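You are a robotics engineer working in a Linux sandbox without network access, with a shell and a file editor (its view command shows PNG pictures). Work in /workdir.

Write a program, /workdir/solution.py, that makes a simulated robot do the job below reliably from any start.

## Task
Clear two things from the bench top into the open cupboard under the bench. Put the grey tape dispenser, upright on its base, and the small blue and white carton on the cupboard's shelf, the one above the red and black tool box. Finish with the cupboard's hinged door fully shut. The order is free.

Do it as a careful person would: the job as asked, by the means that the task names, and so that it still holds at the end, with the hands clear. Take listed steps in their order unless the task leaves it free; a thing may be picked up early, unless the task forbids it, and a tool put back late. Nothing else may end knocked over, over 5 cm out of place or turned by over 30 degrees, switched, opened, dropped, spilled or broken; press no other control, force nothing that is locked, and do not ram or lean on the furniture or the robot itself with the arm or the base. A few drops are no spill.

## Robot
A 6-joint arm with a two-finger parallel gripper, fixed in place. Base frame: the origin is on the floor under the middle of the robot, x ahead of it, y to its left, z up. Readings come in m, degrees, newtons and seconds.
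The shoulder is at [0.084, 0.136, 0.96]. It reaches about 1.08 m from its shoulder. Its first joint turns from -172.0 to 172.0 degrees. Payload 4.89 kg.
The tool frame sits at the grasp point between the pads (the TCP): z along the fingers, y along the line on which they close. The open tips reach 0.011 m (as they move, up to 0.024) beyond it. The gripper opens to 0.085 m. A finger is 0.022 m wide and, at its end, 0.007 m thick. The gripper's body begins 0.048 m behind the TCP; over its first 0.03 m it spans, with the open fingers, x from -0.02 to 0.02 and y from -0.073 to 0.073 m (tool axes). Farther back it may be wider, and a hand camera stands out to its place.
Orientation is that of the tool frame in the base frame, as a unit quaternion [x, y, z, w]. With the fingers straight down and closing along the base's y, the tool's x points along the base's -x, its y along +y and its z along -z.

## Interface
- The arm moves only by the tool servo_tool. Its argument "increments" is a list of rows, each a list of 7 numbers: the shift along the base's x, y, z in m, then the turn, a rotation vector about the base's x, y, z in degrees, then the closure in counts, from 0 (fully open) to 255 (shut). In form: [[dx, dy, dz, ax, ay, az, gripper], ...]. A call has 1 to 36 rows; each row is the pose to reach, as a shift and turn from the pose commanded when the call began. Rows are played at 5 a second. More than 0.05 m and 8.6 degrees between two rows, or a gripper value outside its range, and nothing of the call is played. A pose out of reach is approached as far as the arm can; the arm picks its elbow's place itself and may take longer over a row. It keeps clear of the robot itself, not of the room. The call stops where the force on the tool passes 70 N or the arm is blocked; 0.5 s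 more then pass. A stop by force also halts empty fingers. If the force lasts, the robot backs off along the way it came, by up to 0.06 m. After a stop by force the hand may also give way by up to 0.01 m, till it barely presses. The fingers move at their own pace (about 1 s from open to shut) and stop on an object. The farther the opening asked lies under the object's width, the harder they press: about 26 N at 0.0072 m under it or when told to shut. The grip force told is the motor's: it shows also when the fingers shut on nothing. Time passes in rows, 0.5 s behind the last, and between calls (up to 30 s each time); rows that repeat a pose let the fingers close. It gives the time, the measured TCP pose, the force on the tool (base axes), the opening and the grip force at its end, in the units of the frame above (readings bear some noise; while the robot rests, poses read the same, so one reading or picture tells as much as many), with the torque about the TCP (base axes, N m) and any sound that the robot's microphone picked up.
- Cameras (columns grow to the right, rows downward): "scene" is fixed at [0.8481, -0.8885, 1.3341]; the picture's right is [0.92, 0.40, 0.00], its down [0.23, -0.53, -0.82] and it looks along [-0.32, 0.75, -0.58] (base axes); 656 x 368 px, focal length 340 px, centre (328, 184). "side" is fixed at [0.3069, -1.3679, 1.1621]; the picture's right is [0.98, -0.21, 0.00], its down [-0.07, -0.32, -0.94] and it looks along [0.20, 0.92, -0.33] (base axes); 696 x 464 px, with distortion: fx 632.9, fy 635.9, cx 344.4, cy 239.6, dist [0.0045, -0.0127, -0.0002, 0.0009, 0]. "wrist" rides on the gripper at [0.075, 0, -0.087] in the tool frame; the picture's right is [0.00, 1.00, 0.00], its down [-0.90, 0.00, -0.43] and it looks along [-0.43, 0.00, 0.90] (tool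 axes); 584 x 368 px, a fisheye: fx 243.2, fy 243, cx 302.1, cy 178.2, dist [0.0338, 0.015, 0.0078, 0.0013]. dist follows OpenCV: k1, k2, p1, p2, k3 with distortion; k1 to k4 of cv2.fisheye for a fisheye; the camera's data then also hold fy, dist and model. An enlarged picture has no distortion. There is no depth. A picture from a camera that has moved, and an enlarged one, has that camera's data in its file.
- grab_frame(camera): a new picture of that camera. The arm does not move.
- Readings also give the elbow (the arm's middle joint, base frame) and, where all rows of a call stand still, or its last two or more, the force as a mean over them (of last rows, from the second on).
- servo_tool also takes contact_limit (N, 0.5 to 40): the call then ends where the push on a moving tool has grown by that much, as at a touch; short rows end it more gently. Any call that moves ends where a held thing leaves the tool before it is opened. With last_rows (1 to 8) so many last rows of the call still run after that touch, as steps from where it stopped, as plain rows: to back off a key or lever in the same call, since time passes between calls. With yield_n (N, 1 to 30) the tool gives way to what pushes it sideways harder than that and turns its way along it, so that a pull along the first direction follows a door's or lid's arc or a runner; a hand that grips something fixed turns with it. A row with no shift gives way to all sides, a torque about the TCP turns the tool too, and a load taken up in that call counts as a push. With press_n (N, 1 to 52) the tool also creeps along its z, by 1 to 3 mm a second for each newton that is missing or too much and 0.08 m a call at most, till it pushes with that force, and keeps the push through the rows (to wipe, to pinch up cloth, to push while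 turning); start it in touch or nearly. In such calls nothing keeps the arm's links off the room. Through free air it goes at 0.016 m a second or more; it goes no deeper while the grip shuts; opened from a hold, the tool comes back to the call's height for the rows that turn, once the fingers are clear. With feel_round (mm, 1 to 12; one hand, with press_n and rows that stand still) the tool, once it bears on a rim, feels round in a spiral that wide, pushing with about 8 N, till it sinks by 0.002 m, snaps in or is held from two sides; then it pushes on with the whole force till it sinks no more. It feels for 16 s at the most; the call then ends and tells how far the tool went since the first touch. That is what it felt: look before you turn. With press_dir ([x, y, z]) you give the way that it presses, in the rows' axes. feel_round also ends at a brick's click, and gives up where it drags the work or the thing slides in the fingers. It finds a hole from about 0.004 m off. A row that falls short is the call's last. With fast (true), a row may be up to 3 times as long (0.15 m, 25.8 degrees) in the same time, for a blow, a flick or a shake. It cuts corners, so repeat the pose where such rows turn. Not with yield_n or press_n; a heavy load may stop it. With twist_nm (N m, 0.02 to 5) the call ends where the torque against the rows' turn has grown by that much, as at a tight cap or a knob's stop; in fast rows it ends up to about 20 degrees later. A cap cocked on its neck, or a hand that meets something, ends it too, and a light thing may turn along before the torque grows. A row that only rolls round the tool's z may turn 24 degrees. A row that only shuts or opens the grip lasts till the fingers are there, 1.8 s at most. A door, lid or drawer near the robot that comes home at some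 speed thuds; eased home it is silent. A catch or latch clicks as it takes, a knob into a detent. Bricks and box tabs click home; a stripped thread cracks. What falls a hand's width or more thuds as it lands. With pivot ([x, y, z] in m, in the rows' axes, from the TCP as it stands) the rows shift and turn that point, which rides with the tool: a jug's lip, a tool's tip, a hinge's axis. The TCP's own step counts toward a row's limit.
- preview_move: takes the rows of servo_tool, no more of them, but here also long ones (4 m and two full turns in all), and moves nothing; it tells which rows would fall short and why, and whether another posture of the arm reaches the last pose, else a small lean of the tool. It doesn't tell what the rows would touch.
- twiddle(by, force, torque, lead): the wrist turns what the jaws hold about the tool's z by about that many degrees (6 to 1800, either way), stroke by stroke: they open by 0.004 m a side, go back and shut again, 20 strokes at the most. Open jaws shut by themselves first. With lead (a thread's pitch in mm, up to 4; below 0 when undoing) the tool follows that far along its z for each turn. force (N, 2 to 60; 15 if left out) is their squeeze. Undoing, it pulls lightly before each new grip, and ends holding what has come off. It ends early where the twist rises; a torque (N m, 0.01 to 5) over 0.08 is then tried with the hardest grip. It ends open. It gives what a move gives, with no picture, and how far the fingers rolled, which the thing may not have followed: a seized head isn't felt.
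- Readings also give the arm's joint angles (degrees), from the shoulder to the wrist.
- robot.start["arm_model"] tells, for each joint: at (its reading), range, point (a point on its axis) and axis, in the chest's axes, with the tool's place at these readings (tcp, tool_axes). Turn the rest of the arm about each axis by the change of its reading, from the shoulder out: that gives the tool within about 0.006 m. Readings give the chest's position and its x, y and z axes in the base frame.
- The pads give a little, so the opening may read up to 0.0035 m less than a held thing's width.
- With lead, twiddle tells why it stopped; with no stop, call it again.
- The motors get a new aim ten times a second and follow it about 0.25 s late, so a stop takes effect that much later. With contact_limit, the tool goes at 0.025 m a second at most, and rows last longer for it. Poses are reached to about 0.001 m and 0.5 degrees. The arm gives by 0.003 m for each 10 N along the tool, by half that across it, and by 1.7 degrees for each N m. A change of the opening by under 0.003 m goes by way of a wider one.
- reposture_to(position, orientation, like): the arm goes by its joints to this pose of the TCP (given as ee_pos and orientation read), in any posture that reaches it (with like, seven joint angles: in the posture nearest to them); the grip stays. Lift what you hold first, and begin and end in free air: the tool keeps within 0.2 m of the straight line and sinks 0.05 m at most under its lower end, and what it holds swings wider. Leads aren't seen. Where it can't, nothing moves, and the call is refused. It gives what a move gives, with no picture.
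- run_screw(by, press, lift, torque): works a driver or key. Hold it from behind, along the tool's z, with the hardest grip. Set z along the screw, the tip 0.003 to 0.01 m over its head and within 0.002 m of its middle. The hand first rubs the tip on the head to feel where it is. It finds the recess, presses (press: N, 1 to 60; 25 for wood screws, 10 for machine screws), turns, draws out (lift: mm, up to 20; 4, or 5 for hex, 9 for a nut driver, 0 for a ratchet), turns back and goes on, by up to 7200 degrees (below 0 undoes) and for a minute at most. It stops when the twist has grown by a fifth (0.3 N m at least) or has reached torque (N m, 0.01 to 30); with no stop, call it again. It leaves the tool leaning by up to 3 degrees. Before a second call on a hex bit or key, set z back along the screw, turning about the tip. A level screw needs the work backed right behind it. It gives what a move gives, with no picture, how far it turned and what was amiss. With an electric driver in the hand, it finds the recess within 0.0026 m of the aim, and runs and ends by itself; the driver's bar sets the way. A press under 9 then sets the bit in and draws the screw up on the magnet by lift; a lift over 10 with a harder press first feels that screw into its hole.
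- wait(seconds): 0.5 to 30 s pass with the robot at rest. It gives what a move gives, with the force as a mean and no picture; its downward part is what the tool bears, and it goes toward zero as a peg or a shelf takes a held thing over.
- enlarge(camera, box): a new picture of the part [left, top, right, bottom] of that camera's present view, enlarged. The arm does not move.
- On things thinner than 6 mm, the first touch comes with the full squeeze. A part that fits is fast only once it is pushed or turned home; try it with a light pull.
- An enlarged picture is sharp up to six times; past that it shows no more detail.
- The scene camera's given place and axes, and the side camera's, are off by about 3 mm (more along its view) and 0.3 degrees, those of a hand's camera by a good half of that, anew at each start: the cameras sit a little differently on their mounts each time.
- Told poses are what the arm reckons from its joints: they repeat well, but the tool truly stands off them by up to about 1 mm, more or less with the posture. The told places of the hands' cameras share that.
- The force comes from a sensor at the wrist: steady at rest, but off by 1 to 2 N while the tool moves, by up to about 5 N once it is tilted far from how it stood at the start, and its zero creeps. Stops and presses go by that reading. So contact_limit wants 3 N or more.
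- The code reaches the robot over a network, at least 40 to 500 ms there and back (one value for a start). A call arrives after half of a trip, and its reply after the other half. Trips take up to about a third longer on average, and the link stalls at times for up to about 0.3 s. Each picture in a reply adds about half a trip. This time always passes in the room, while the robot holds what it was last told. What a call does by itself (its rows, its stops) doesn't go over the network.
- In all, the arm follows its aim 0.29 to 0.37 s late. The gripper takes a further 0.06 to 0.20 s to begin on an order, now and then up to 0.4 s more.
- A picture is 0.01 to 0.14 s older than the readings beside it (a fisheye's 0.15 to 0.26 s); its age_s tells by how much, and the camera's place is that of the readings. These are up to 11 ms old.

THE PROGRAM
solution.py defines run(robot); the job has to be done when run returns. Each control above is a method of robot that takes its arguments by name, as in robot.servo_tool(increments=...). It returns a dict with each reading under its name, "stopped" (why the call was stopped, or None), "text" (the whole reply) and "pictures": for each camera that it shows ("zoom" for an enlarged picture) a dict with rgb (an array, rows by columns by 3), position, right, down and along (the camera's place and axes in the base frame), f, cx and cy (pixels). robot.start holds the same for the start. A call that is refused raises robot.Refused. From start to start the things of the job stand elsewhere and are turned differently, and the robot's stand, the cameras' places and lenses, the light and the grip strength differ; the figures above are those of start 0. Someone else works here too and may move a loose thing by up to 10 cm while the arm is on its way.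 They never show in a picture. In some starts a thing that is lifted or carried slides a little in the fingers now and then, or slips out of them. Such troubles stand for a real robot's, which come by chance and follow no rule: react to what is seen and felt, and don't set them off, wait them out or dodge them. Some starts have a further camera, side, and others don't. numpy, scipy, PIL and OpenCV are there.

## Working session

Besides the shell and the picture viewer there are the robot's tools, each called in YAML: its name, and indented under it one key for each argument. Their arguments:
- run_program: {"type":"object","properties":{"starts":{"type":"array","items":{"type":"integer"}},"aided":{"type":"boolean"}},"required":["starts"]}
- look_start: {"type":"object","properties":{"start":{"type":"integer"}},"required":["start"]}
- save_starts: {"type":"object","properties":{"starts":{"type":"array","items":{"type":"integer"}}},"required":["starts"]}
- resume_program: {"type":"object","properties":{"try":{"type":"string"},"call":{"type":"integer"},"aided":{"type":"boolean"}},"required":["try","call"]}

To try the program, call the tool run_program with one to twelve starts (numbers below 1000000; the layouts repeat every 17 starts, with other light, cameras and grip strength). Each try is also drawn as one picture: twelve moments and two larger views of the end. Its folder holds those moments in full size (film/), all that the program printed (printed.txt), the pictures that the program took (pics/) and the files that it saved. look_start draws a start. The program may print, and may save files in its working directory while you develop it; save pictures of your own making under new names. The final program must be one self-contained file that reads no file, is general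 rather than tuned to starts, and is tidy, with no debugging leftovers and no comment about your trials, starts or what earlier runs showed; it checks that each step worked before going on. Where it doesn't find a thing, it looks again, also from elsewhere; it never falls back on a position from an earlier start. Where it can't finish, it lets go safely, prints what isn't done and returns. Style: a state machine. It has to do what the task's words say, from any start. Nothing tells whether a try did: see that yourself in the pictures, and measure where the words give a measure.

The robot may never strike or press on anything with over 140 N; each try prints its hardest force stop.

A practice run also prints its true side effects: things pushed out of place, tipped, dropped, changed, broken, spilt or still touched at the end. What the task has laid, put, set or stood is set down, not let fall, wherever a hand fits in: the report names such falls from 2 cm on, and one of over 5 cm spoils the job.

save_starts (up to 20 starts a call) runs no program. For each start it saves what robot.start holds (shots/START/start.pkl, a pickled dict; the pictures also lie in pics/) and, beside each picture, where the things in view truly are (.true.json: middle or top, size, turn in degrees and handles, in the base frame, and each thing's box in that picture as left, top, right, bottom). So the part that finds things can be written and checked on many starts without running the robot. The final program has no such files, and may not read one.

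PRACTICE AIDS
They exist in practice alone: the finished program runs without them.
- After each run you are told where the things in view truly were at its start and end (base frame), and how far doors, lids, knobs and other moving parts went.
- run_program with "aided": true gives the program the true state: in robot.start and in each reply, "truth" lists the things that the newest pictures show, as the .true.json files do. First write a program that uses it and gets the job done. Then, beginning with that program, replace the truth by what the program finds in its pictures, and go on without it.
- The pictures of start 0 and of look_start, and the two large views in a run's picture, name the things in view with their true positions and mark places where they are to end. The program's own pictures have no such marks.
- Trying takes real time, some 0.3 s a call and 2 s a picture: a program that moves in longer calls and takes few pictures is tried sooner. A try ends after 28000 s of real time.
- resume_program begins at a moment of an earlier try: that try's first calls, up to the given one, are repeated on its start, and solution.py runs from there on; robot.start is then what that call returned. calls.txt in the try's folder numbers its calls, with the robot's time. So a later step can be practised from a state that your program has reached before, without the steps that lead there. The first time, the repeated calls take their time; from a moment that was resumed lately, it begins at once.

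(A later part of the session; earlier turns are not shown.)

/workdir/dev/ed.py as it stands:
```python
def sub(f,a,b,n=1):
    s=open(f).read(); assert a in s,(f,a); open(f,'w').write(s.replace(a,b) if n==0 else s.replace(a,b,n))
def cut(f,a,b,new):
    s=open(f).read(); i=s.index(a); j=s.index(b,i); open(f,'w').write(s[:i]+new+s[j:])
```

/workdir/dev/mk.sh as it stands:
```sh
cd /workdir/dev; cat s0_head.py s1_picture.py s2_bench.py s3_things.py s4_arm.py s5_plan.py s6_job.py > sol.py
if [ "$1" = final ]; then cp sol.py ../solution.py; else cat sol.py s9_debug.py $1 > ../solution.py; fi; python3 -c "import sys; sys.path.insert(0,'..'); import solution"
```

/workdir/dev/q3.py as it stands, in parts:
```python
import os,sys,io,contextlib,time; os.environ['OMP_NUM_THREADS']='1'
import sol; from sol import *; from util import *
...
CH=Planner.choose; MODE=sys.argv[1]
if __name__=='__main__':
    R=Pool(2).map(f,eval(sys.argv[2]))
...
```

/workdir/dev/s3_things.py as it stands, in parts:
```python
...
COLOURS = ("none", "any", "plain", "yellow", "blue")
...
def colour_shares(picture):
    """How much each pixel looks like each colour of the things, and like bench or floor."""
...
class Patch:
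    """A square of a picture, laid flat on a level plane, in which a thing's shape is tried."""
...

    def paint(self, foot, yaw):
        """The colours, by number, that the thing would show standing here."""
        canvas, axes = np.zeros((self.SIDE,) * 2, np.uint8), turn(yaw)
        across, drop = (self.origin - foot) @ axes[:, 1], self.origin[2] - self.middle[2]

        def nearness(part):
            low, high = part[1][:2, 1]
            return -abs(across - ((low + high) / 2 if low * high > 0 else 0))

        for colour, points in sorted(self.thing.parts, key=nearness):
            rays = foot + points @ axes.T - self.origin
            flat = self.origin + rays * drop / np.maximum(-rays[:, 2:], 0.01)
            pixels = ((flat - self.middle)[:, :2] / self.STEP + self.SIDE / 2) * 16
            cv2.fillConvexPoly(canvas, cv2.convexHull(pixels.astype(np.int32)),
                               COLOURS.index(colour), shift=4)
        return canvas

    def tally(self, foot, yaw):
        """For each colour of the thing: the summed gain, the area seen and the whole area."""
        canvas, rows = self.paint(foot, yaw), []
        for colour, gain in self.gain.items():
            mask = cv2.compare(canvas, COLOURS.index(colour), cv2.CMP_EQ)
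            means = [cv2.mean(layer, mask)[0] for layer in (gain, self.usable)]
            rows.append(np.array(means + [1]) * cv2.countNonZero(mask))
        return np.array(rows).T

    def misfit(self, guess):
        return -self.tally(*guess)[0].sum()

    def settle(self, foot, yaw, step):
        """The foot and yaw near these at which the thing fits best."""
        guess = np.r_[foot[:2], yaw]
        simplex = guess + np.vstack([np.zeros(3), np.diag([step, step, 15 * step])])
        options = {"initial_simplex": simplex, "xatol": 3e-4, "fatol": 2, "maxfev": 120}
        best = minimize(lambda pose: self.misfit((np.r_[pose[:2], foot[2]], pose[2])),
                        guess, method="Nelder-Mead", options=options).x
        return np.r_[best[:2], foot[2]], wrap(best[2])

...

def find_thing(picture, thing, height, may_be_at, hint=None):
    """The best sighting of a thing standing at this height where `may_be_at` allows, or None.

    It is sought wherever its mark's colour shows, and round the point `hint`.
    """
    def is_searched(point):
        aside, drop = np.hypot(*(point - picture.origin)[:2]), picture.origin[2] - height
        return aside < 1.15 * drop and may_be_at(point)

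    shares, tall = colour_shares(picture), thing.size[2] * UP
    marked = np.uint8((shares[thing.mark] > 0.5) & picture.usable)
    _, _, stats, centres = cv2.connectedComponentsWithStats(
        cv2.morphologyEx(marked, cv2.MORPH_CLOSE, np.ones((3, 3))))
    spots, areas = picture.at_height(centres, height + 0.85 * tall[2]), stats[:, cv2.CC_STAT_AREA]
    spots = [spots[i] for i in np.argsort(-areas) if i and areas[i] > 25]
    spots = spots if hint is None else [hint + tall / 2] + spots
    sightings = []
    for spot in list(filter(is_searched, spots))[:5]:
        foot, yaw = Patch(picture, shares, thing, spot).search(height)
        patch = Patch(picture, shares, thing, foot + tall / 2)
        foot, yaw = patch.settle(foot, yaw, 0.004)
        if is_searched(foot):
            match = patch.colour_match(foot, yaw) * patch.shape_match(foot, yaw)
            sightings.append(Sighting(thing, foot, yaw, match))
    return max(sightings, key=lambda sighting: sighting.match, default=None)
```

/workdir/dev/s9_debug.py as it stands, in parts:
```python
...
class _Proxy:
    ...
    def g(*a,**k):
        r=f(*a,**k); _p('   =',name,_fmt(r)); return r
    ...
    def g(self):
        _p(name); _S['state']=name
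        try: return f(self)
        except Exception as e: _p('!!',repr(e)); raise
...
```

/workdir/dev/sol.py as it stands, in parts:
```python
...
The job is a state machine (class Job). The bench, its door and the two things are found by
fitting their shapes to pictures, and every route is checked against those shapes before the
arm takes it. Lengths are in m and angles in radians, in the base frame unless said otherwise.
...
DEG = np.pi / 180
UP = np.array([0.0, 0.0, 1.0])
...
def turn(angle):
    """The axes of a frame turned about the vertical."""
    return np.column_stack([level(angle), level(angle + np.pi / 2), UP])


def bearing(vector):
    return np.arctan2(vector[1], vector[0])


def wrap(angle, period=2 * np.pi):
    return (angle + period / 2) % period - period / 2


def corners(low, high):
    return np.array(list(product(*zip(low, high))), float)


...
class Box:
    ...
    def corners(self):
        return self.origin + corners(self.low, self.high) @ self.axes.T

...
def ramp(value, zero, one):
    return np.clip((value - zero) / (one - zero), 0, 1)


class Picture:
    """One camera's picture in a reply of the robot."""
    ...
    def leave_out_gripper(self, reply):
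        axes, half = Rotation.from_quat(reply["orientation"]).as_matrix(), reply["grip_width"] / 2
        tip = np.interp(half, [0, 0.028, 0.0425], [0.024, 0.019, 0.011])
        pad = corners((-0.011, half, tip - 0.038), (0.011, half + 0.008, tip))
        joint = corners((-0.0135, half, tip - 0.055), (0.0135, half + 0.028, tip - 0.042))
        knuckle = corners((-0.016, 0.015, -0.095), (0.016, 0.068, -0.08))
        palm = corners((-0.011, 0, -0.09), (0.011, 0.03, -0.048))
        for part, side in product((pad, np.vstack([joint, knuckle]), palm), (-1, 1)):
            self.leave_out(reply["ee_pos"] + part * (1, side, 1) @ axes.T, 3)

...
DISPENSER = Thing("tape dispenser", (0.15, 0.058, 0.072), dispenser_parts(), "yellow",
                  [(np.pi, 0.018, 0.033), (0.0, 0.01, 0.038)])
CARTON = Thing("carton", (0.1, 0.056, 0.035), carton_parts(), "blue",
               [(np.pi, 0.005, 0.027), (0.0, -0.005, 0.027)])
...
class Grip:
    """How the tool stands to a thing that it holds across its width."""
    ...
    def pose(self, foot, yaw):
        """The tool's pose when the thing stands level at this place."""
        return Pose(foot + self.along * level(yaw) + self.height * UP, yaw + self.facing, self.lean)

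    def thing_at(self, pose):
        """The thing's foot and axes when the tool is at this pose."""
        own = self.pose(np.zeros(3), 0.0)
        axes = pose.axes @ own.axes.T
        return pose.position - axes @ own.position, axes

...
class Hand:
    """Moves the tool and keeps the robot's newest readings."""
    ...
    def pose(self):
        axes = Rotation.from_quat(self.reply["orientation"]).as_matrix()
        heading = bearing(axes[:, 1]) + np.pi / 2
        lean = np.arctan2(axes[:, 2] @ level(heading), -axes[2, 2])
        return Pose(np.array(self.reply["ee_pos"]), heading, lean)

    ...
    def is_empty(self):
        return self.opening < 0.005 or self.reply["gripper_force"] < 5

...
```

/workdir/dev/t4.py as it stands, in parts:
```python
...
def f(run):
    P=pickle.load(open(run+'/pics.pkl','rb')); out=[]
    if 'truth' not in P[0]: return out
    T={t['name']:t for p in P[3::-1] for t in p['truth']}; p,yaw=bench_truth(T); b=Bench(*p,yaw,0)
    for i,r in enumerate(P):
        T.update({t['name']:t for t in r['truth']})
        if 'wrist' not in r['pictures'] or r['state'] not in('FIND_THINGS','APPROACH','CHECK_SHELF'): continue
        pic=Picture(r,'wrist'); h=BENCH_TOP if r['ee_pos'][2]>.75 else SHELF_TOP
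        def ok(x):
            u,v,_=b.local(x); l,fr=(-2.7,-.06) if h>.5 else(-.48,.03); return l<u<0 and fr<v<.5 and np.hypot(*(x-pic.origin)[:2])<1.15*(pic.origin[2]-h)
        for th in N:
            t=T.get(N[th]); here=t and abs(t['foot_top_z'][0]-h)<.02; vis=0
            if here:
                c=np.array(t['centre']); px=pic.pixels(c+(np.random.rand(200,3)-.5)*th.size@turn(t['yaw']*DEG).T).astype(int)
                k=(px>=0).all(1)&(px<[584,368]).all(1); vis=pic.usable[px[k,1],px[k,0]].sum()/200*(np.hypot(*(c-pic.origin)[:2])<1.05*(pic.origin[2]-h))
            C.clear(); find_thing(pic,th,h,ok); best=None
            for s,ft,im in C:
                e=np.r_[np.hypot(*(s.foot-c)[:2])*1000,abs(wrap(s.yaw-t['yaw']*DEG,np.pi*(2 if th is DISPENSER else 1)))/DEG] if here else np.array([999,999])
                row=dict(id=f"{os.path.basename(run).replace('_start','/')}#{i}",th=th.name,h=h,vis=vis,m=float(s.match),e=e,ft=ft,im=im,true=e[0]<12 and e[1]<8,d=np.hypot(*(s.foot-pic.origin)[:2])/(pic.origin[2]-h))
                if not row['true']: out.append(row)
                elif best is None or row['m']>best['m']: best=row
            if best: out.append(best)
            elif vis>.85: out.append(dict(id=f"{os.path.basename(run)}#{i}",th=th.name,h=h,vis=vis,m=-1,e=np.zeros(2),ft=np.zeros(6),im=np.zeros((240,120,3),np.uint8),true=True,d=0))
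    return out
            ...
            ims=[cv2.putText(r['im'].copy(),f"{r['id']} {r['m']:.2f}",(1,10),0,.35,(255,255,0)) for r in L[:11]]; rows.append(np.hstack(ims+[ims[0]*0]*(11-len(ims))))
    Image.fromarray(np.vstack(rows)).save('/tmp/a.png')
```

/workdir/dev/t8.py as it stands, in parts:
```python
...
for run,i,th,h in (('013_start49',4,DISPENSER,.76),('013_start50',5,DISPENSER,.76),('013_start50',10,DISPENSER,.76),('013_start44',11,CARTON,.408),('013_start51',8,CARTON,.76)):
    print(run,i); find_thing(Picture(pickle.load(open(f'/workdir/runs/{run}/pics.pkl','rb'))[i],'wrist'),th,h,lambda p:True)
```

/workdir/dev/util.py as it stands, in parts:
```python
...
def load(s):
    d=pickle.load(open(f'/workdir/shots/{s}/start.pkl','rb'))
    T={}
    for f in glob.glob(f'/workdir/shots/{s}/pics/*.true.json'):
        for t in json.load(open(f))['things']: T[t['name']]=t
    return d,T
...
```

run_program:
  starts: [55,53,15,6,54,49,1,13]
  aided: true

```text
start 55: the program ran to its end; ended at 283 s after 129 calls; force stops 0; side effects: none; picture: runs/015_start55/film.png
truly, at the start (base frame, m): tape dispenser middle [0.514, 0.175, 0.796], turned -57.0 degrees; bench cupboard shelf top [0.894, 0.081, 0.408], turned -45.0 degrees; spare parts carton middle [0.399, 0.53, 0.777], turned 68.0 degrees; bench cupboard door middle [0.732, -0.408, 0.408], turned to 90.0 degrees (shut 0.0, open 110.0); charging plug middle [0.709, 0.243, 0.763], turned -45.0 degrees; charging cable middle [0.746, 0.161, 0.763]; phone with a flat battery middle [0.75, 0.382, 0.764], turned 135.0 degrees
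truly, at the end (base frame, m): tape dispenser middle [0.9, -0.014, 0.444], turned -135.0 degrees; bench cupboard shelf top [0.894, 0.081, 0.408], turned -45.0 degrees; spare parts carton middle [0.795, 0.094, 0.425], turned -135.0 degrees; bench cupboard door middle [0.732, -0.408, 0.408], turned to 90.0 degrees (shut 0.0, open 110.0); charging cable middle [0.746, 0.161, 0.763]; bench charger middle [0.919, 0.127, 0.777], turned -45.0 degrees; tool box lid middle [0.9, 0.087, 0.231], turned to -0.0 degrees (shut 0.0, open 105.0); right tool box catch middle [0.898, -0.049, 0.19], turned to 0.0 degrees (shut 0.0, open 100.0); left tool box catch middle [0.764, 0.085, 0.19], turned to 0.0 degrees (shut 0.0, open 100.0); charging plug middle [0.709, 0.242, 0.763], turned -45.0 degrees; bench charger cord middle [1.042, 0.062, 0.769]; warming plate key middle [0.955, 0.262, 0.788], slid to -0.0 (shut 0.0, open 0.002)
truly, parts that move: bench cupboard door turns from 0 (shut) to 110 (open) degrees: 90 at the start, 90 to 90 on the way, 90 at the end; warming plate key slides from 0 (shut) to 2 (open) mm: -0 at the start, -0 to -0 on the way, -0 at the end; right tool box catch turns from 0 (shut) to 100 (open) degrees: 0 at the start, 0 to 0 on the way, 0 at the end; tool box lid turns from 0 (shut) to 105 (open) degrees: -0 at the start, -0 to -0 on the way, -0 at the end; left tool box catch turns from 0 (shut) to 100 (open) degrees: 0 at the start, 0 to 0 on the way, 0 at the end; pedal bin lid turns from 0 (shut) to 94 (open) degrees: -0 at the start, -0 to -0 on the way, -0 at the end
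LIFT: the tape dispenser slipped
CARRY: the tape dispenser slipped
Not done: the door is not known to be shut

start 53: the program ran to its end; ended at 205 s after 90 calls; force stops 0; side effects: none; picture: runs/015_start53/film.png
truly, at the start (base frame, m): tape dispenser middle [0.658, 0.414, 0.796], turned 64.0 degrees; bench cupboard shelf top [0.965, 0.152, 0.408], turned -45.0 degrees; spare parts carton middle [0.529, 0.621, 0.777], turned -6.0 degrees; bench cupboard door middle [0.803, -0.337, 0.408], turned to 90.0 degrees (shut 0.0, open 110.0)
truly, at the end (base frame, m): tape dispenser middle [0.97, 0.059, 0.444], turned 45.0 degrees; bench cupboard shelf top [0.965, 0.152, 0.408], turned -45.0 degrees; spare parts carton middle [0.865, 0.164, 0.425], turned 45.0 degrees; bench cupboard door middle [0.803, -0.337, 0.408], turned to 90.0 degrees (shut 0.0, open 110.0); charging cable middle [0.816, 0.232, 0.763]; bench charger middle [0.99, 0.198, 0.777], turned -45.0 degrees; tool box lid middle [0.971, 0.158, 0.231], turned to -0.0 degrees (shut 0.0, open 105.0); bench charger cord middle [1.112, 0.134, 0.769]; warming plate key middle [1.025, 0.333, 0.788], slid to -0.0 (shut 0.0, open 0.002)
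truly, parts that move: bench cupboard door turns from 0 (shut) to 110 (open) degrees: 90 at the start, 90 to 90 on the way, 90 at the end; warming plate key slides from 0 (shut) to 2 (open) mm: -0 at the start, -0 to -0 on the way, -0 at the end; right tool box catch turns from 0 (shut) to 100 (open) degrees: 0 at the start, 0 to 0 on the way, 0 at the end; tool box lid turns from 0 (shut) to 105 (open) degrees: -0 at the start, -0 to -0 on the way, -0 at the end; left tool box catch turns from 0 (shut) to 100 (open) degrees: 0 at the start, 0 to 0 on the way, 0 at the end; pedal bin lid turns from 0 (shut) to 94 (open) degrees: -0 at the start, -0 to -0 on the way, -0 at the end
Not done: the door is not known to be shut

start 15: the program ran to its end; ended at 182 s after 91 calls; force stops 0; side effects: none; picture: runs/015_start15/film.png
truly, at the start (base frame, m): tape dispenser middle [0.197, 0.649, 0.796], turned 102.0 degrees; bench cupboard shelf top [0.575, 0.74, 0.408], turned 0.0 degrees; spare parts carton middle [0.019, 0.719, 0.777], turned 33.0 degrees; bench cupboard door middle [0.806, 0.279, 0.408], turned to 90.0 degrees (shut 0.0, open 110.0); charging plug middle [0.33, 0.723, 0.763], turned 0.0 degrees; charging cable middle [0.413, 0.691, 0.763]; phone with a flat battery middle [0.26, 0.85, 0.764], turned 180.0 degrees; spare battery middle [0.19, 0.865, 0.763], turned 0.0 degrees; spare battery middle [0.125, 0.865, 0.763], turned 0.0 degrees
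truly, at the end (base frame, m): tape dispenser middle [0.642, 0.684, 0.444], turned 90.0 degrees; bench cupboard shelf top [0.575, 0.74, 0.408], turned 0.0 degrees; spare parts carton middle [0.493, 0.674, 0.425], turned -90.0 degrees; bench cupboard door middle [0.806, 0.279, 0.408], turned to 90.0 degrees (shut 0.0, open 110.0); charging cable middle [0.413, 0.691, 0.763]; bench charger middle [0.56, 0.79, 0.777], turned 0.0 degrees; tool box lid middle [0.575, 0.748, 0.231], turned to -0.0 degrees (shut 0.0, open 105.0); bench charger cord middle [0.693, 0.831, 0.769]; warming plate key middle [0.49, 0.91, 0.788], slid to -0.0 (shut 0.0, open 0.002)
truly, parts that move: bench cupboard door turns from 0 (shut) to 110 (open) degrees: 90 at the start, 90 to 90 on the way, 90 at the end; warming plate key slides from 0 (shut) to 2 (open) mm: -0 at the start, -0 to -0 on the way, -0 at the end; right tool box catch turns from 0 (shut) to 100 (open) degrees: 0 at the start, 0 to 0 on the way, 0 at the end; tool box lid turns from 0 (shut) to 105 (open) degrees: -0 at the start, -0 to -0 on the way, -0 at the end; left tool box catch turns from 0 (shut) to 100 (open) degrees: 0 at the start, 0 to 0 on the way, 0 at the end
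Not done: the door is not known to be shut

start 6: the program ran to its end; ended at 181 s after 87 calls; force stops 0; side effects: none; picture: runs/015_start6/film.png
truly, at the start (base frame, m): tape dispenser middle [0.622, 0.384, 0.796], turned -114.0 degrees; bench cupboard shelf top [0.93, 0.117, 0.408], turned -45.0 degrees; spare parts carton middle [0.438, 0.577, 0.777], turned -44.0 degrees; bench cupboard door middle [0.767, -0.373, 0.408], turned to 90.0 degrees (shut 0.0, open 110.0); charging plug middle [0.745, 0.278, 0.763], turned -45.0 degrees; charging cable middle [0.781, 0.197, 0.763]; phone with a flat battery middle [0.785, 0.417, 0.764], turned 135.0 degrees; spare battery middle [0.746, 0.477, 0.763], turned -45.0 degrees; spare battery middle [0.7, 0.523, 0.763], turned -45.0 degrees; spare battery middle [0.654, 0.569, 0.763], turned -45.0 degrees
truly, at the end (base frame, m): tape dispenser middle [0.934, 0.02, 0.444], turned -135.0 degrees; bench cupboard shelf top [0.93, 0.117, 0.408], turned -45.0 degrees; spare parts carton middle [0.832, 0.13, 0.425], turned -136.0 degrees; bench cupboard door middle [0.767, -0.373, 0.408], turned to 90.0 degrees (shut 0.0, open 110.0); charging cable middle [0.781, 0.197, 0.763]; bench charger middle [0.955, 0.163, 0.777], turned -45.0 degrees; tool box lid middle [0.935, 0.122, 0.231], turned to -0.0 degrees (shut 0.0, open 105.0); right tool box catch middle [0.933, -0.014, 0.19], turned to 0.0 degrees (shut 0.0, open 100.0); left tool box catch middle [0.799, 0.12, 0.19], turned to 0.0 degrees (shut 0.0, open 100.0); bench charger cord middle [1.077, 0.098, 0.769]; warming plate key middle [0.99, 0.297, 0.788], slid to -0.0 (shut 0.0, open 0.002)
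truly, parts that move: bench cupboard door turns from 0 (shut) to 110 (open) degrees: 90 at the start, 90 to 90 on the way, 90 at the end; warming plate key slides from 0 (shut) to 2 (open) mm: -0 at the start, -0 to -0 on the way, -0 at the end; right tool box catch turns from 0 (shut) to 100 (open) degrees: 0 at the start, 0 to 0 on the way, 0 at the end; tool box lid turns from 0 (shut) to 105 (open) degrees: -0 at the start, -0 to -0 on the way, -0 at the end; left tool box catch turns from 0 (shut) to 100 (open) degrees: 0 at the start, 0 to 0 on the way, 0 at the end; pedal bin lid turns from 0 (shut) to 94 (open) degrees: -0 at the start, -0 to -0 on the way, -0 at the end
Not done: the door is not known to be shut

start 54: the program ran to its end; ended at 239 s after 99 calls; force stops 0; side effects: none; picture: runs/015_start54/film.png
truly, at the start (base frame, m): tape dispenser middle [0.623, 0.347, 0.796], turned 128.0 degrees; bench cupboard shelf top [0.894, 0.081, 0.408], turned -45.0 degrees; spare parts carton middle [0.303, 0.434, 0.777], turned 71.0 degrees; bench cupboard door middle [0.732, -0.408, 0.408], turned to 90.0 degrees (shut 0.0, open 110.0)
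truly, at the end (base frame, m): tape dispenser middle [0.902, -0.012, 0.444], turned -135.0 degrees; bench cupboard shelf top [0.894, 0.081, 0.408], turned -45.0 degrees; spare parts carton middle [0.794, 0.092, 0.425], turned -135.0 degrees; bench cupboard door middle [0.732, -0.408, 0.408], turned to 90.0 degrees (shut 0.0, open 110.0); charging cable middle [0.746, 0.161, 0.763]; bench charger middle [0.919, 0.127, 0.777], turned -45.0 degrees; tool box lid middle [0.9, 0.087, 0.231], turned to -0.0 degrees (shut 0.0, open 105.0); left tool box catch middle [0.764, 0.085, 0.19], turned to 0.0 degrees (shut 0.0, open 100.0); bench charger cord middle [1.042, 0.062, 0.769]; warming plate key middle [0.955, 0.262, 0.788], slid to -0.0 (shut 0.0, open 0.002)
truly, parts that move: bench cupboard door turns from 0 (shut) to 110 (open) degrees: 90 at the start, 90 to 90 on the way, 90 at the end; warming plate key slides from 0 (shut) to 2 (open) mm: -0 at the start, -0 to -0 on the way, -0 at the end; tool box lid turns from 0 (shut) to 105 (open) degrees: -0 at the start, -0 to -0 on the way, -0 at the end; left tool box catch turns from 0 (shut) to 100 (open) degrees: 0 at the start, 0 to 0 on the way, 0 at the end; pedal bin lid turns from 0 (shut) to 94 (open) degrees: -0 at the start, -0 to -0 on the way, -0 at the end; right tool box catch turns from 0 (shut) to 100 (open) degrees: 0 at the start, 0 to 0 on the way, 0 at the end
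Not done: the door is not known to be shut

start 49: the program ran to its end; ended at 187 s after 86 calls; force stops 0; side effects: none; picture: runs/015_start49/film.png
truly, at the start (base frame, m): tape dispenser middle [0.197, 0.649, 0.796], turned 102.0 degrees; bench cupboard shelf top [0.575, 0.74, 0.408], turned 0.0 degrees; spare parts carton middle [0.019, 0.719, 0.777], turned 33.0 degrees; bench cupboard door middle [0.806, 0.279, 0.408], turned to 90.0 degrees (shut 0.0, open 110.0); charging cable middle [0.413, 0.691, 0.763]; charging plug middle [0.33, 0.723, 0.763], turned 0.0 degrees
truly, at the end (base frame, m): tape dispenser middle [0.643, 0.679, 0.444], turned 90.0 degrees; bench cupboard shelf top [0.575, 0.74, 0.408], turned 0.0 degrees; spare parts carton middle [0.492, 0.678, 0.425], turned -90.0 degrees; bench cupboard door middle [0.806, 0.279, 0.408], turned to 90.0 degrees (shut 0.0, open 110.0); charging cable middle [0.413, 0.691, 0.763]; bench charger middle [0.56, 0.79, 0.777], turned 0.0 degrees; tool box lid middle [0.575, 0.748, 0.231], turned to -0.0 degrees (shut 0.0, open 105.0); left tool box catch middle [0.48, 0.65, 0.19], turned to 0.0 degrees (shut 0.0, open 100.0); bench charger cord middle [0.693, 0.831, 0.769]; warming plate key middle [0.49, 0.91, 0.788], slid to -0.0 (shut 0.0, open 0.002)
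truly, parts that move: bench cupboard door turns from 0 (shut) to 110 (open) degrees: 90 at the start, 90 to 90 on the way, 90 at the end; warming plate key slides from 0 (shut) to 2 (open) mm: -0 at the start, -0 to -0 on the way, -0 at the end; right tool box catch turns from 0 (shut) to 100 (open) degrees: 0 at the start, 0 to 0 on the way, 0 at the end; tool box lid turns from 0 (shut) to 105 (open) degrees: -0 at the start, -0 to -0 on the way, -0 at the end; left tool box catch turns from 0 (shut) to 100 (open) degrees: 0 at the start, 0 to 0 on the way, 0 at the end; pedal bin lid turns from 0 (shut) to 94 (open) degrees: -0 at the start, -0 to -0 on the way, -0 at the end
Not done: the door is not known to be shut

start 1: the program ran to its end; ended at 207 s after 91 calls; force stops 0; side effects: none; picture: runs/015_start1/film.png
truly, at the start (base frame, m): tape dispenser middle [0.558, 0.371, 0.796], turned -143.0 degrees; bench cupboard shelf top [0.894, 0.152, 0.408], turned -45.0 degrees; spare parts carton middle [0.411, 0.554, 0.777], turned 39.0 degrees; bench cupboard door middle [0.732, -0.337, 0.408], turned to 90.0 degrees (shut 0.0, open 110.0)
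truly, at the end (base frame, m): tape dispenser middle [0.898, 0.058, 0.444], turned -135.0 degrees; bench cupboard shelf top [0.894, 0.152, 0.408], turned -45.0 degrees; spare parts carton middle [0.792, 0.164, 0.425], turned 45.0 degrees; bench cupboard door middle [0.732, -0.337, 0.408], turned to 90.0 degrees (shut 0.0, open 110.0); charging cable middle [0.746, 0.232, 0.763]; bench charger middle [0.919, 0.198, 0.777], turned -45.0 degrees; tool box lid middle [0.9, 0.157, 0.231], turned to -0.0 degrees (shut 0.0, open 105.0); left tool box catch middle [0.764, 0.156, 0.19], turned to 0.0 degrees (shut 0.0, open 100.0); charging plug middle [0.709, 0.313, 0.763], turned -45.0 degrees; bench charger cord middle [1.042, 0.133, 0.769]; warming plate key middle [0.955, 0.332, 0.788], slid to -0.0 (shut 0.0, open 0.002)
truly, parts that move: bench cupboard door turns from 0 (shut) to 110 (open) degrees: 90 at the start, 90 to 90 on the way, 90 at the end; warming plate key slides from 0 (shut) to 2 (open) mm: -0 at the start, -0 to -0 on the way, -0 at the end; tool box lid turns from 0 (shut) to 105 (open) degrees: -0 at the start, -0 to -0 on the way, -0 at the end; left tool box catch turns from 0 (shut) to 100 (open) degrees: 0 at the start, 0 to 0 on the way, 0 at the end; pedal bin lid turns from 0 (shut) to 94 (open) degrees: -0 at the start, -0 to -0 on the way, -0 at the end; right tool box catch turns from 0 (shut) to 100 (open) degrees: 0 at the start, 0 to 0 on the way, 0 at the end
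Not done: the door is not known to be shut

start 13: the program ran to its end; ended at 301 s after 126 calls; force stops 0; side effects: none; picture: runs/015_start13/film.png
truly, at the start (base frame, m): tape dispenser middle [0.6, 0.313, 0.796], turned -133.0 degrees; bench cupboard shelf top [0.859, 0.117, 0.408], turned -45.0 degrees; spare parts carton middle [0.468, 0.542, 0.777], turned 119.0 degrees; bench cupboard door middle [0.697, -0.372, 0.408], turned to 90.0 degrees (shut 0.0, open 110.0); charging cable middle [0.71, 0.197, 0.763]
truly, at the end (base frame, m): tape dispenser middle [0.863, 0.019, 0.444], turned -135.0 degrees; bench cupboard shelf top [0.859, 0.117, 0.408], turned -45.0 degrees; spare parts carton middle [0.759, 0.127, 0.425], turned -135.0 degrees; bench cupboard door middle [0.697, -0.372, 0.408], turned to 90.0 degrees (shut 0.0, open 110.0); charging cable middle [0.71, 0.197, 0.763]; bench charger middle [0.884, 0.163, 0.777], turned -45.0 degrees; tool box lid middle [0.864, 0.122, 0.231], turned to -0.0 degrees (shut 0.0, open 105.0); right tool box catch middle [0.863, -0.014, 0.19], turned to 0.0 degrees (shut 0.0, open 100.0); left tool box catch middle [0.728, 0.121, 0.19], turned to 0.0 degrees (shut 0.0, open 100.0); bench charger cord middle [1.006, 0.098, 0.769]; warming plate key middle [0.919, 0.297, 0.788], slid to -0.0 (shut 0.0, open 0.002)
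truly, parts that move: bench cupboard door turns from 0 (shut) to 110 (open) degrees: 90 at the start, 90 to 90 on the way, 90 at the end; warming plate key slides from 0 (shut) to 2 (open) mm: -0 at the start, -0 to -0 on the way, -0 at the end; right tool box catch turns from 0 (shut) to 100 (open) degrees: 0 at the start, 0 to 0 on the way, 0 at the end; tool box lid turns from 0 (shut) to 105 (open) degrees: -0 at the start, -0 to -0 on the way, -0 at the end; left tool box catch turns from 0 (shut) to 100 (open) degrees: 0 at the start, 0 to 0 on the way, 0 at the end; pedal bin lid turns from 0 (shut) to 94 (open) degrees: -0 at the start, -0 to -0 on the way, -0 at the end
LIFT: the tape dispenser slipped
CARRY: the carton slipped
Not done: the door is not known to be shut
```

```bash
cd /workdir/dev; cat > h1.py <<'E'
import pickle,glob
from sol import *
from PIL import Image
def held_set(pats=('015*',)):
    H=[]
    for run in [r for a in pats for r in sorted(glob.glob('../runs/'+a))]:
        for i,r in enumerate(pickle.load(open(run+'/pics.pkl','rb'))):
            if 'wrist' not in r['pictures'] or r['gripper_force']<10 or r['grip_width']<.04 or 'truth' not in r: continue
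            for t in r['truth']:
                th={'tape dispenser':DISPENSER,'spare parts carton':CARTON}.get(t['name'])
                if th and np.linalg.norm(np.array(t['centre'])-r['ee_pos'])<.06:
                    h=Hand.__new__(Hand); h.reply=r; pose=h.pose
                    H.append(dict(id=f"{run.split('/')[-1].replace('_start','/')}#{i}",r=r,t=t,th=th,pose=pose,rel=(np.array(t['centre'])-pose.position)@turn(pose.heading),facing=np.pi*(abs(wrap(pose.heading-t['yaw']*DEG))>1.5),hang=pose.position[2]-t['foot_top_z'][0]))
    return H
if __name__=='__main__':
    H=held_set(); print(len(H)); rows=[]
    for th in (DISPENSER,CARTON):
        A=sorted([h for h in H if h['th'] is th],key=lambda h:-h['hang']); print([round(h['hang']*1000) for h in A])
        seen=set(); L=[]
        for h in A:
            k=h['id'].split('#')[0]
            if k not in seen: seen.add(k); L.append(h)
        L=L[:4]+A[-8::4]
        ims=[cv2.putText(cv2.resize(np.array(h['r']['pictures']['wrist']['rgb'])[:,90:510].copy(),None,fx=1,fy=1),f"{h['id']} {(h['rel']*1000).round()} t{h['t']['tilt']}",(2,14),0,.5,(0,255,0),1) for h in L]
        rows+=[np.hstack(ims[:3]),np.hstack(ims[3:6])]
    Image.fromarray(np.vstack(rows)).save('/tmp/a.png')
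E
python3 h1.py
```

```text
90
[71, 70, 62, 54, 54, 54, 52, 52, 50, 49, 49, 49, 48, 48, 47, 47, 45, 45, 44, 44, 44, 43, 43, 42, 41, 41, 39, 38, 35, 35, 35, 35, 34, 34, 34, 34, 34, 34, 33, 33, 33]
[64, 64, 64, 60, 59, 48, 47, 47, 43, 43, 42, 42, 42, 40, 40, 40, 39, 39, 37, 37, 36, 36, 36, 36, 36, 36, 36, 36, 36, 35, 35, 35, 35, 32, 32, 32, 32, 32, 31, 28, 28, 28, 28, 28, 28, 27, 27, 27, 27]
```

View /tmp/a.png

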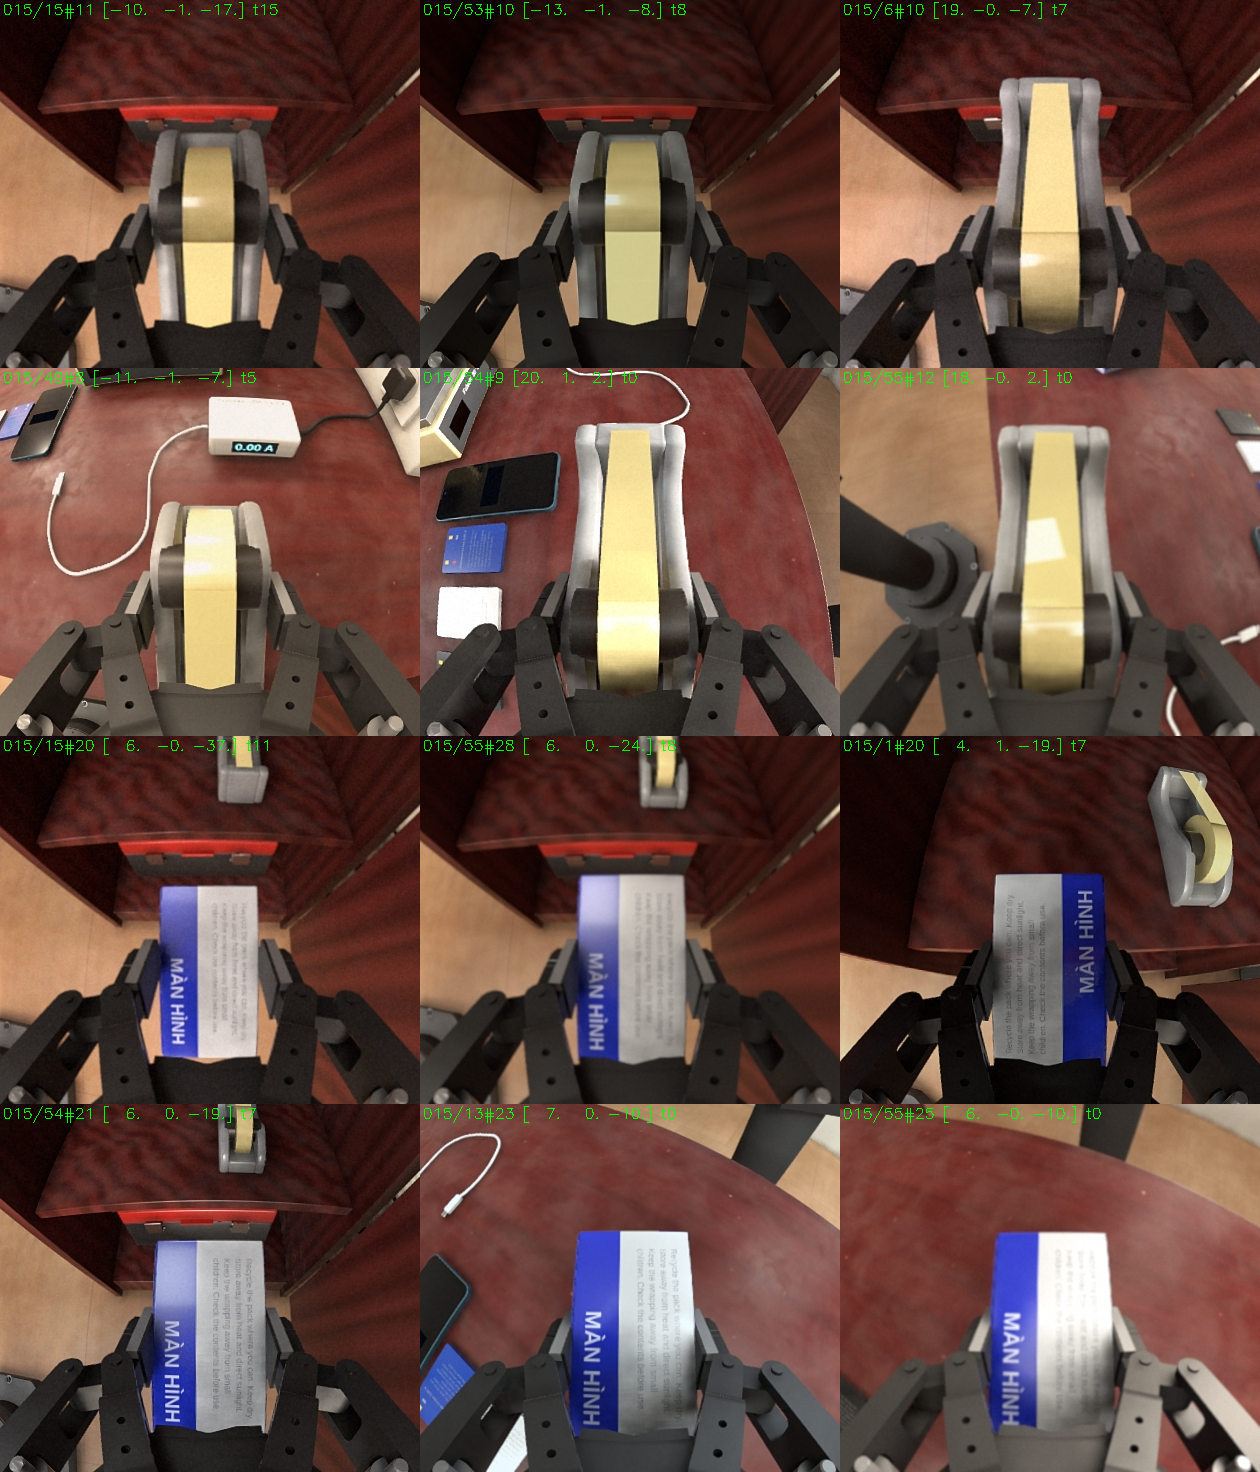

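```bash
cd /workdir/dev; python3 - <<'E'
from ed import *
cut('s3_things.py',"    def paint(self, foot, yaw):","def find_thing",'''    def paint(self, foot, yaw, dip=0.0):
        """The colours, by number, that the thing would show here, with its x dipping so much."""
        canvas = np.zeros((self.SIDE,) * 2, np.uint8)
        axes = turn(yaw) @ Rotation.from_rotvec((0, dip, 0)).as_matrix()
        across, drop = (self.origin - foot) @ axes[:, 1], self.origin[2] - self.middle[2]

        def nearness(part):
            low, high = part[1][:2, 1]
            return -abs(across - ((low + high) / 2 if low * high > 0 else 0))

        for colour, points in sorted(self.thing.parts, key=nearness):
            rays = foot + points @ axes.T - self.origin
            flat = self.origin + rays * drop / np.maximum(-rays[:, 2:], 0.01)
            pixels = ((flat - self.middle)[:, :2] / self.STEP + self.SIDE / 2) * 16
            cv2.fillConvexPoly(canvas, cv2.convexHull(pixels.astype(np.int32)),
                               COLOURS.index(colour), shift=4)
        return canvas

    def tally(self, *place):
        """For each colour of the thing: the summed gain, the area seen and the whole area."""
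        canvas, rows = self.paint(*place), []
'''+open('s3_things.py').read().split("        canvas, rows = self.paint(foot, yaw), []\n")[1].split("def find_thing")[0])
E
bash mk.sh; cat > h2.py <<'E'
import os; os.environ['OMP_NUM_THREADS']='1'
from h1 import *
import time
H=held_set()
def fit(h,free):
    th=h['th']; hold=[x for x in th.holds if x[0]==h['facing']][0]; g=Grip(th,th.size[1],*hold,h['pose'].lean)
    pic=Picture(h['r'],'wrist'); foot,axes=g.thing_at(h['pose']); patch=Patch(pic,colour_shares(pic),th,foot+th.size[2]/2*UP)
    def G(x): return replace(g,height=g.height+x[0],lean=g.lean+10*x[1],along=g.along+(x[2] if free else 0))
    def mis(x):
        f,a=G(x).thing_at(h['pose']); return patch.misfit((f+a[:,1]*x[3],bearing(a[:,0]),-np.arcsin(a[2,0])))
    best=min((minimize(mis,x0,method='Nelder-Mead',options=dict(initial_simplex=x0+np.vstack([np.zeros(4),np.diag([.01,.01,.004,.002])]),xatol=3e-4,fatol=2,maxfev=200)) for x0 in(np.zeros(4),np.array([.02,.02,0,0]))),key=lambda r:r.fun)
    g2=G(best.x); c=g2.corners(h['pose']); 
    return best.x,(c.mean(0)-h['pose'].position)@turn(h['pose'].heading),h['pose'].position[2]-c[:,2].min()
for free in(1,0):
  for th in(DISPENSER,CARTON):
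    for fc in(np.pi,0):
        E=[]
        for h in H:
            if h['th'] is th and h['facing']==fc:
                x,rel,hang=fit(h,free); E.append(np.r_[(rel-h['rel'])[[0,2]]*1000,x[1]*10/DEG-h['t']['tilt'],(hang-h['hang'])*1000])
        E=np.array(E); print(free,th.name,round(fc),len(E),'err along,z,tilt,hang: med',np.median(E,0).round(1),'min',E.min(0).round(1),'max',E.max(0).round(1))
E
time python3 h2.py
```

```text
1 tape dispenser 3 26 err along,z,tilt,hang: med [1.6 1.6 2.2 0.9] min [-4.4 -1.7 -6.9 -6. ] max [8.3 3.8 8.4 6.4]
1 tape dispenser 0 15 err along,z,tilt,hang: med [ 1.5  0.7 -8.2 -2.5] min [ -4.8  -6.9 -31.6 -16.1] max [6.2 7.7 1.5 9.9]
1 carton 3 37 err along,z,tilt,hang: med [-0.7  2.6 -2.2 -2.7] min [ -6.5  -9.3 -14.  -19.3] max [ 8.8 14.7  9.9  9.6]
1 carton 0 12 err along,z,tilt,hang: med [ 1.8  0.2 -2.5 -2.5] min [ 0.2 -6.1 -9.9 -9.6] max [5.6 5.2 1.6 6.3]
0 tape dispenser 3 26 err along,z,tilt,hang: med [-0.7  1.9  1.6  0.6] min [-4.2 -1.  -7.5 -6.7] max [2.5 4.3 5.5 3.6]
0 tape dispenser 0 15 err along,z,tilt,hang: med [ 1.6  0.2 -9.5 -0.5] min [ -0.9  -6.7 -31.6 -21.8] max [ 4.8  9.4  9.4 11.3]
0 carton 3 37 err along,z,tilt,hang: med [-1.1  3.2 -2.9 -5.2] min [ -3.8  -8.4 -17.9 -21. ] max [ 3.5 15.7  0.7  6. ]
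0 carton 0 12 err along,z,tilt,hang: med [ 1.2  1.8 -2.7 -5.2] min [ -0.1  -1.8  -8.5 -11.7] max [ 2.8  8.3 15.1  5.1]
real	0m33.631s
user	0m32.355s
sys	0m1.082s
```

```bash
cd /workdir/dev; cat > h3.py <<'E'
import os; os.environ['OMP_NUM_THREADS']='1'
from h1 import *
import time,sys
H=held_set()
def fit(h,mode):
    th=h['th']; hold=[x for x in th.holds if x[0]==h['facing']][0]; g=Grip(th,th.size[1],*hold,h['pose'].lean)
    pic=Picture(h['r'],'wrist'); foot,axes=g.thing_at(h['pose']); sh=colour_shares(pic); yaw=bearing(axes[:,0])
    if mode=='edge':
        L=np.log(cv2.GaussianBlur(pic.rgb,(0,0),1.2)+20); gm=np.hypot(*np.gradient(L,axis=(0,1))).max(2); sh=dict(sh,ground=ramp(gm,0.01,.15))
    m=foot+th.size[2]/2*UP; patch=Patch(pic,sh,th,m)
    def mis(x):
        if mode!='edge': return patch.misfit((foot+axes@x,yaw))
        e=cv2.morphologyEx(patch.paint(foot+axes@x,yaw),cv2.MORPH_GRADIENT,np.ones((3,3)))
        return -cv2.mean(patch.ground,e)[0]/(cv2.mean(patch.usable,e)[0]+.01)
    r=differential_evolution(mis,[(-.008,.008),(-.003,.003),(-.05,.008)],popsize=8,maxiter=25,tol=0,seed=0,polish=False); x=r.x
    G=(np.indices((240,)*2)[::-1].reshape(2,-1).T-120)*patch.STEP
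    im=cv2.remap(pic.rgb,np.float32(pic.pixels(m+np.c_[G,0*G[:,0]])).reshape(240,240,2),None,1).astype(np.uint8)
    cv2.drawContours(im,cv2.findContours(np.uint8(patch.paint(foot+axes@x,yaw)>0),0,1)[0],-1,(0,255,0))
    true=th.size[2]/2-g.height-h['rel'][2]
    return -x[2]*1000,true*1000,(h['hang']-g.height)*1000,np.vstack([im[30:210,30:210],np.uint8(patch.ground[30:210,30:210,None]*[255,255,255]+(1-patch.usable[30:210,30:210,None])*[0,0,90])])
for mode in sys.argv[1:]:
  rows=[]
  for th in(DISPENSER,CARTON):
    for fc in(np.pi,0):
        t=time.time(); R=[fit(h,mode) for h in H if h['th'] is th and h['facing']==fc]; R.sort(key=lambda r:r[1])
        print(mode,th.name,round(fc),f'{(time.time()-t)/len(R):.1f}s','seen/slide/hang',' '.join('%.0f/%.0f/%.0f'%r[:3] for r in R))
        R.sort(key=lambda r:-abs(r[0]-(r[1]+r[2])/2)); rows.append(np.hstack([cv2.putText(r[3],'%.0f/%.0f/%.0f'%r[:3],(2,12),0,.45,(0,255,255)) for r in R[:7]]))
  Image.fromarray(np.vstack(rows)).save(f'/tmp/{mode}.png')
E
python3 h3.py colour edge
```

```text
colour tape dispenser 3 0.7s seen/slide/hang -1/-2/0 -3/-2/0 -2/-2/0 2/-1/1 -0/-1/1 -3/0/1 1/1/1 -2/1/1 3/1/1 4/1/2 2/1/2 0/2/2 3/2/2 1/3/8 5/3/8 -1/4/9 8/5/11 13/6/14 9/6/14 11/7/10 11/7/10 12/8/12 13/8/11 4/8/11 16/10/19 10/10/19
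colour tape dispenser 0 0.7s seen/slide/hang -2/-0/-0 6/1/1 -1/3/7 -2/4/10 3/4/10 6/5/11 4/5/12 3/5/11 -4/5/11 -6/6/16 2/6/16 2/7/16 6/10/24 9/14/32 6/15/33
colour carton 3 0.6s seen/slide/hang 3/-0/0 5/0/0 3/0/1 6/1/1 2/1/1 2/1/0 6/1/1 8/1/1 2/3/5 5/3/5 3/4/5 12/5/9 10/6/9 12/6/9 2/6/8 3/6/8 8/6/9 12/6/9 -7/6/9 11/6/8 11/6/9 3/6/9 6/6/9 7/6/8 8/7/10 8/7/10 1/9/15 11/9/15 13/9/15 13/14/20 15/14/20 10/14/21 26/23/32 25/23/33 19/28/37 19/28/37 30/28/38
colour carton 0 0.6s seen/slide/hang 3/0/-0 5/0/1 1/3/4 6/3/5 5/3/5 6/7/12 8/7/13 8/7/13 8/7/13 7/8/12 8/9/16 8/9/16
edge tape dispenser 3 0.4s seen/slide/hang 0/-2/0 -1/-2/0 -1/-2/0 -1/-1/1 -0/-1/1 1/0/1 3/1/1 0/1/1 2/1/1 3/1/2 3/1/2 3/2/2 3/2/2 7/3/8 5/3/8 6/4/9 6/5/11 11/6/14 9/6/14 11/7/10 10/7/10 10/8/12 12/8/11 10/8/11 15/10/19 13/10/19
edge tape dispenser 0 0.6s seen/slide/hang -2/-0/-0 5/1/1 -1/3/7 2/4/10 2/4/10 8/5/11 7/5/12 8/5/11 8/5/11 2/6/16 3/6/16 2/7/16 6/10/24 6/14/32 8/15/33
edge carton 3 0.3s seen/slide/hang 1/-0/0 5/0/0 3/0/1 4/1/1 3/1/1 2/1/0 5/1/1 7/1/1 4/3/5 3/3/5 3/4/5 12/5/9 14/6/9 13/6/9 8/6/8 8/6/8 8/6/9 13/6/9 7/6/9 13/6/8 8/6/9 7/6/9 6/6/9 8/6/8 9/7/10 9/7/10 6/9/15 10/9/15 11/9/15 14/14/20 11/14/20 14/14/21 19/23/32 29/23/33 31/28/37 28/28/37 28/28/38
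edge carton 0 0.3s seen/slide/hang 2/0/-0 4/0/1 6/3/4 6/3/5 4/3/5 9/7/12 8/7/13 9/7/13 9/7/13 10/8/12 10/9/16 10/9/16
```

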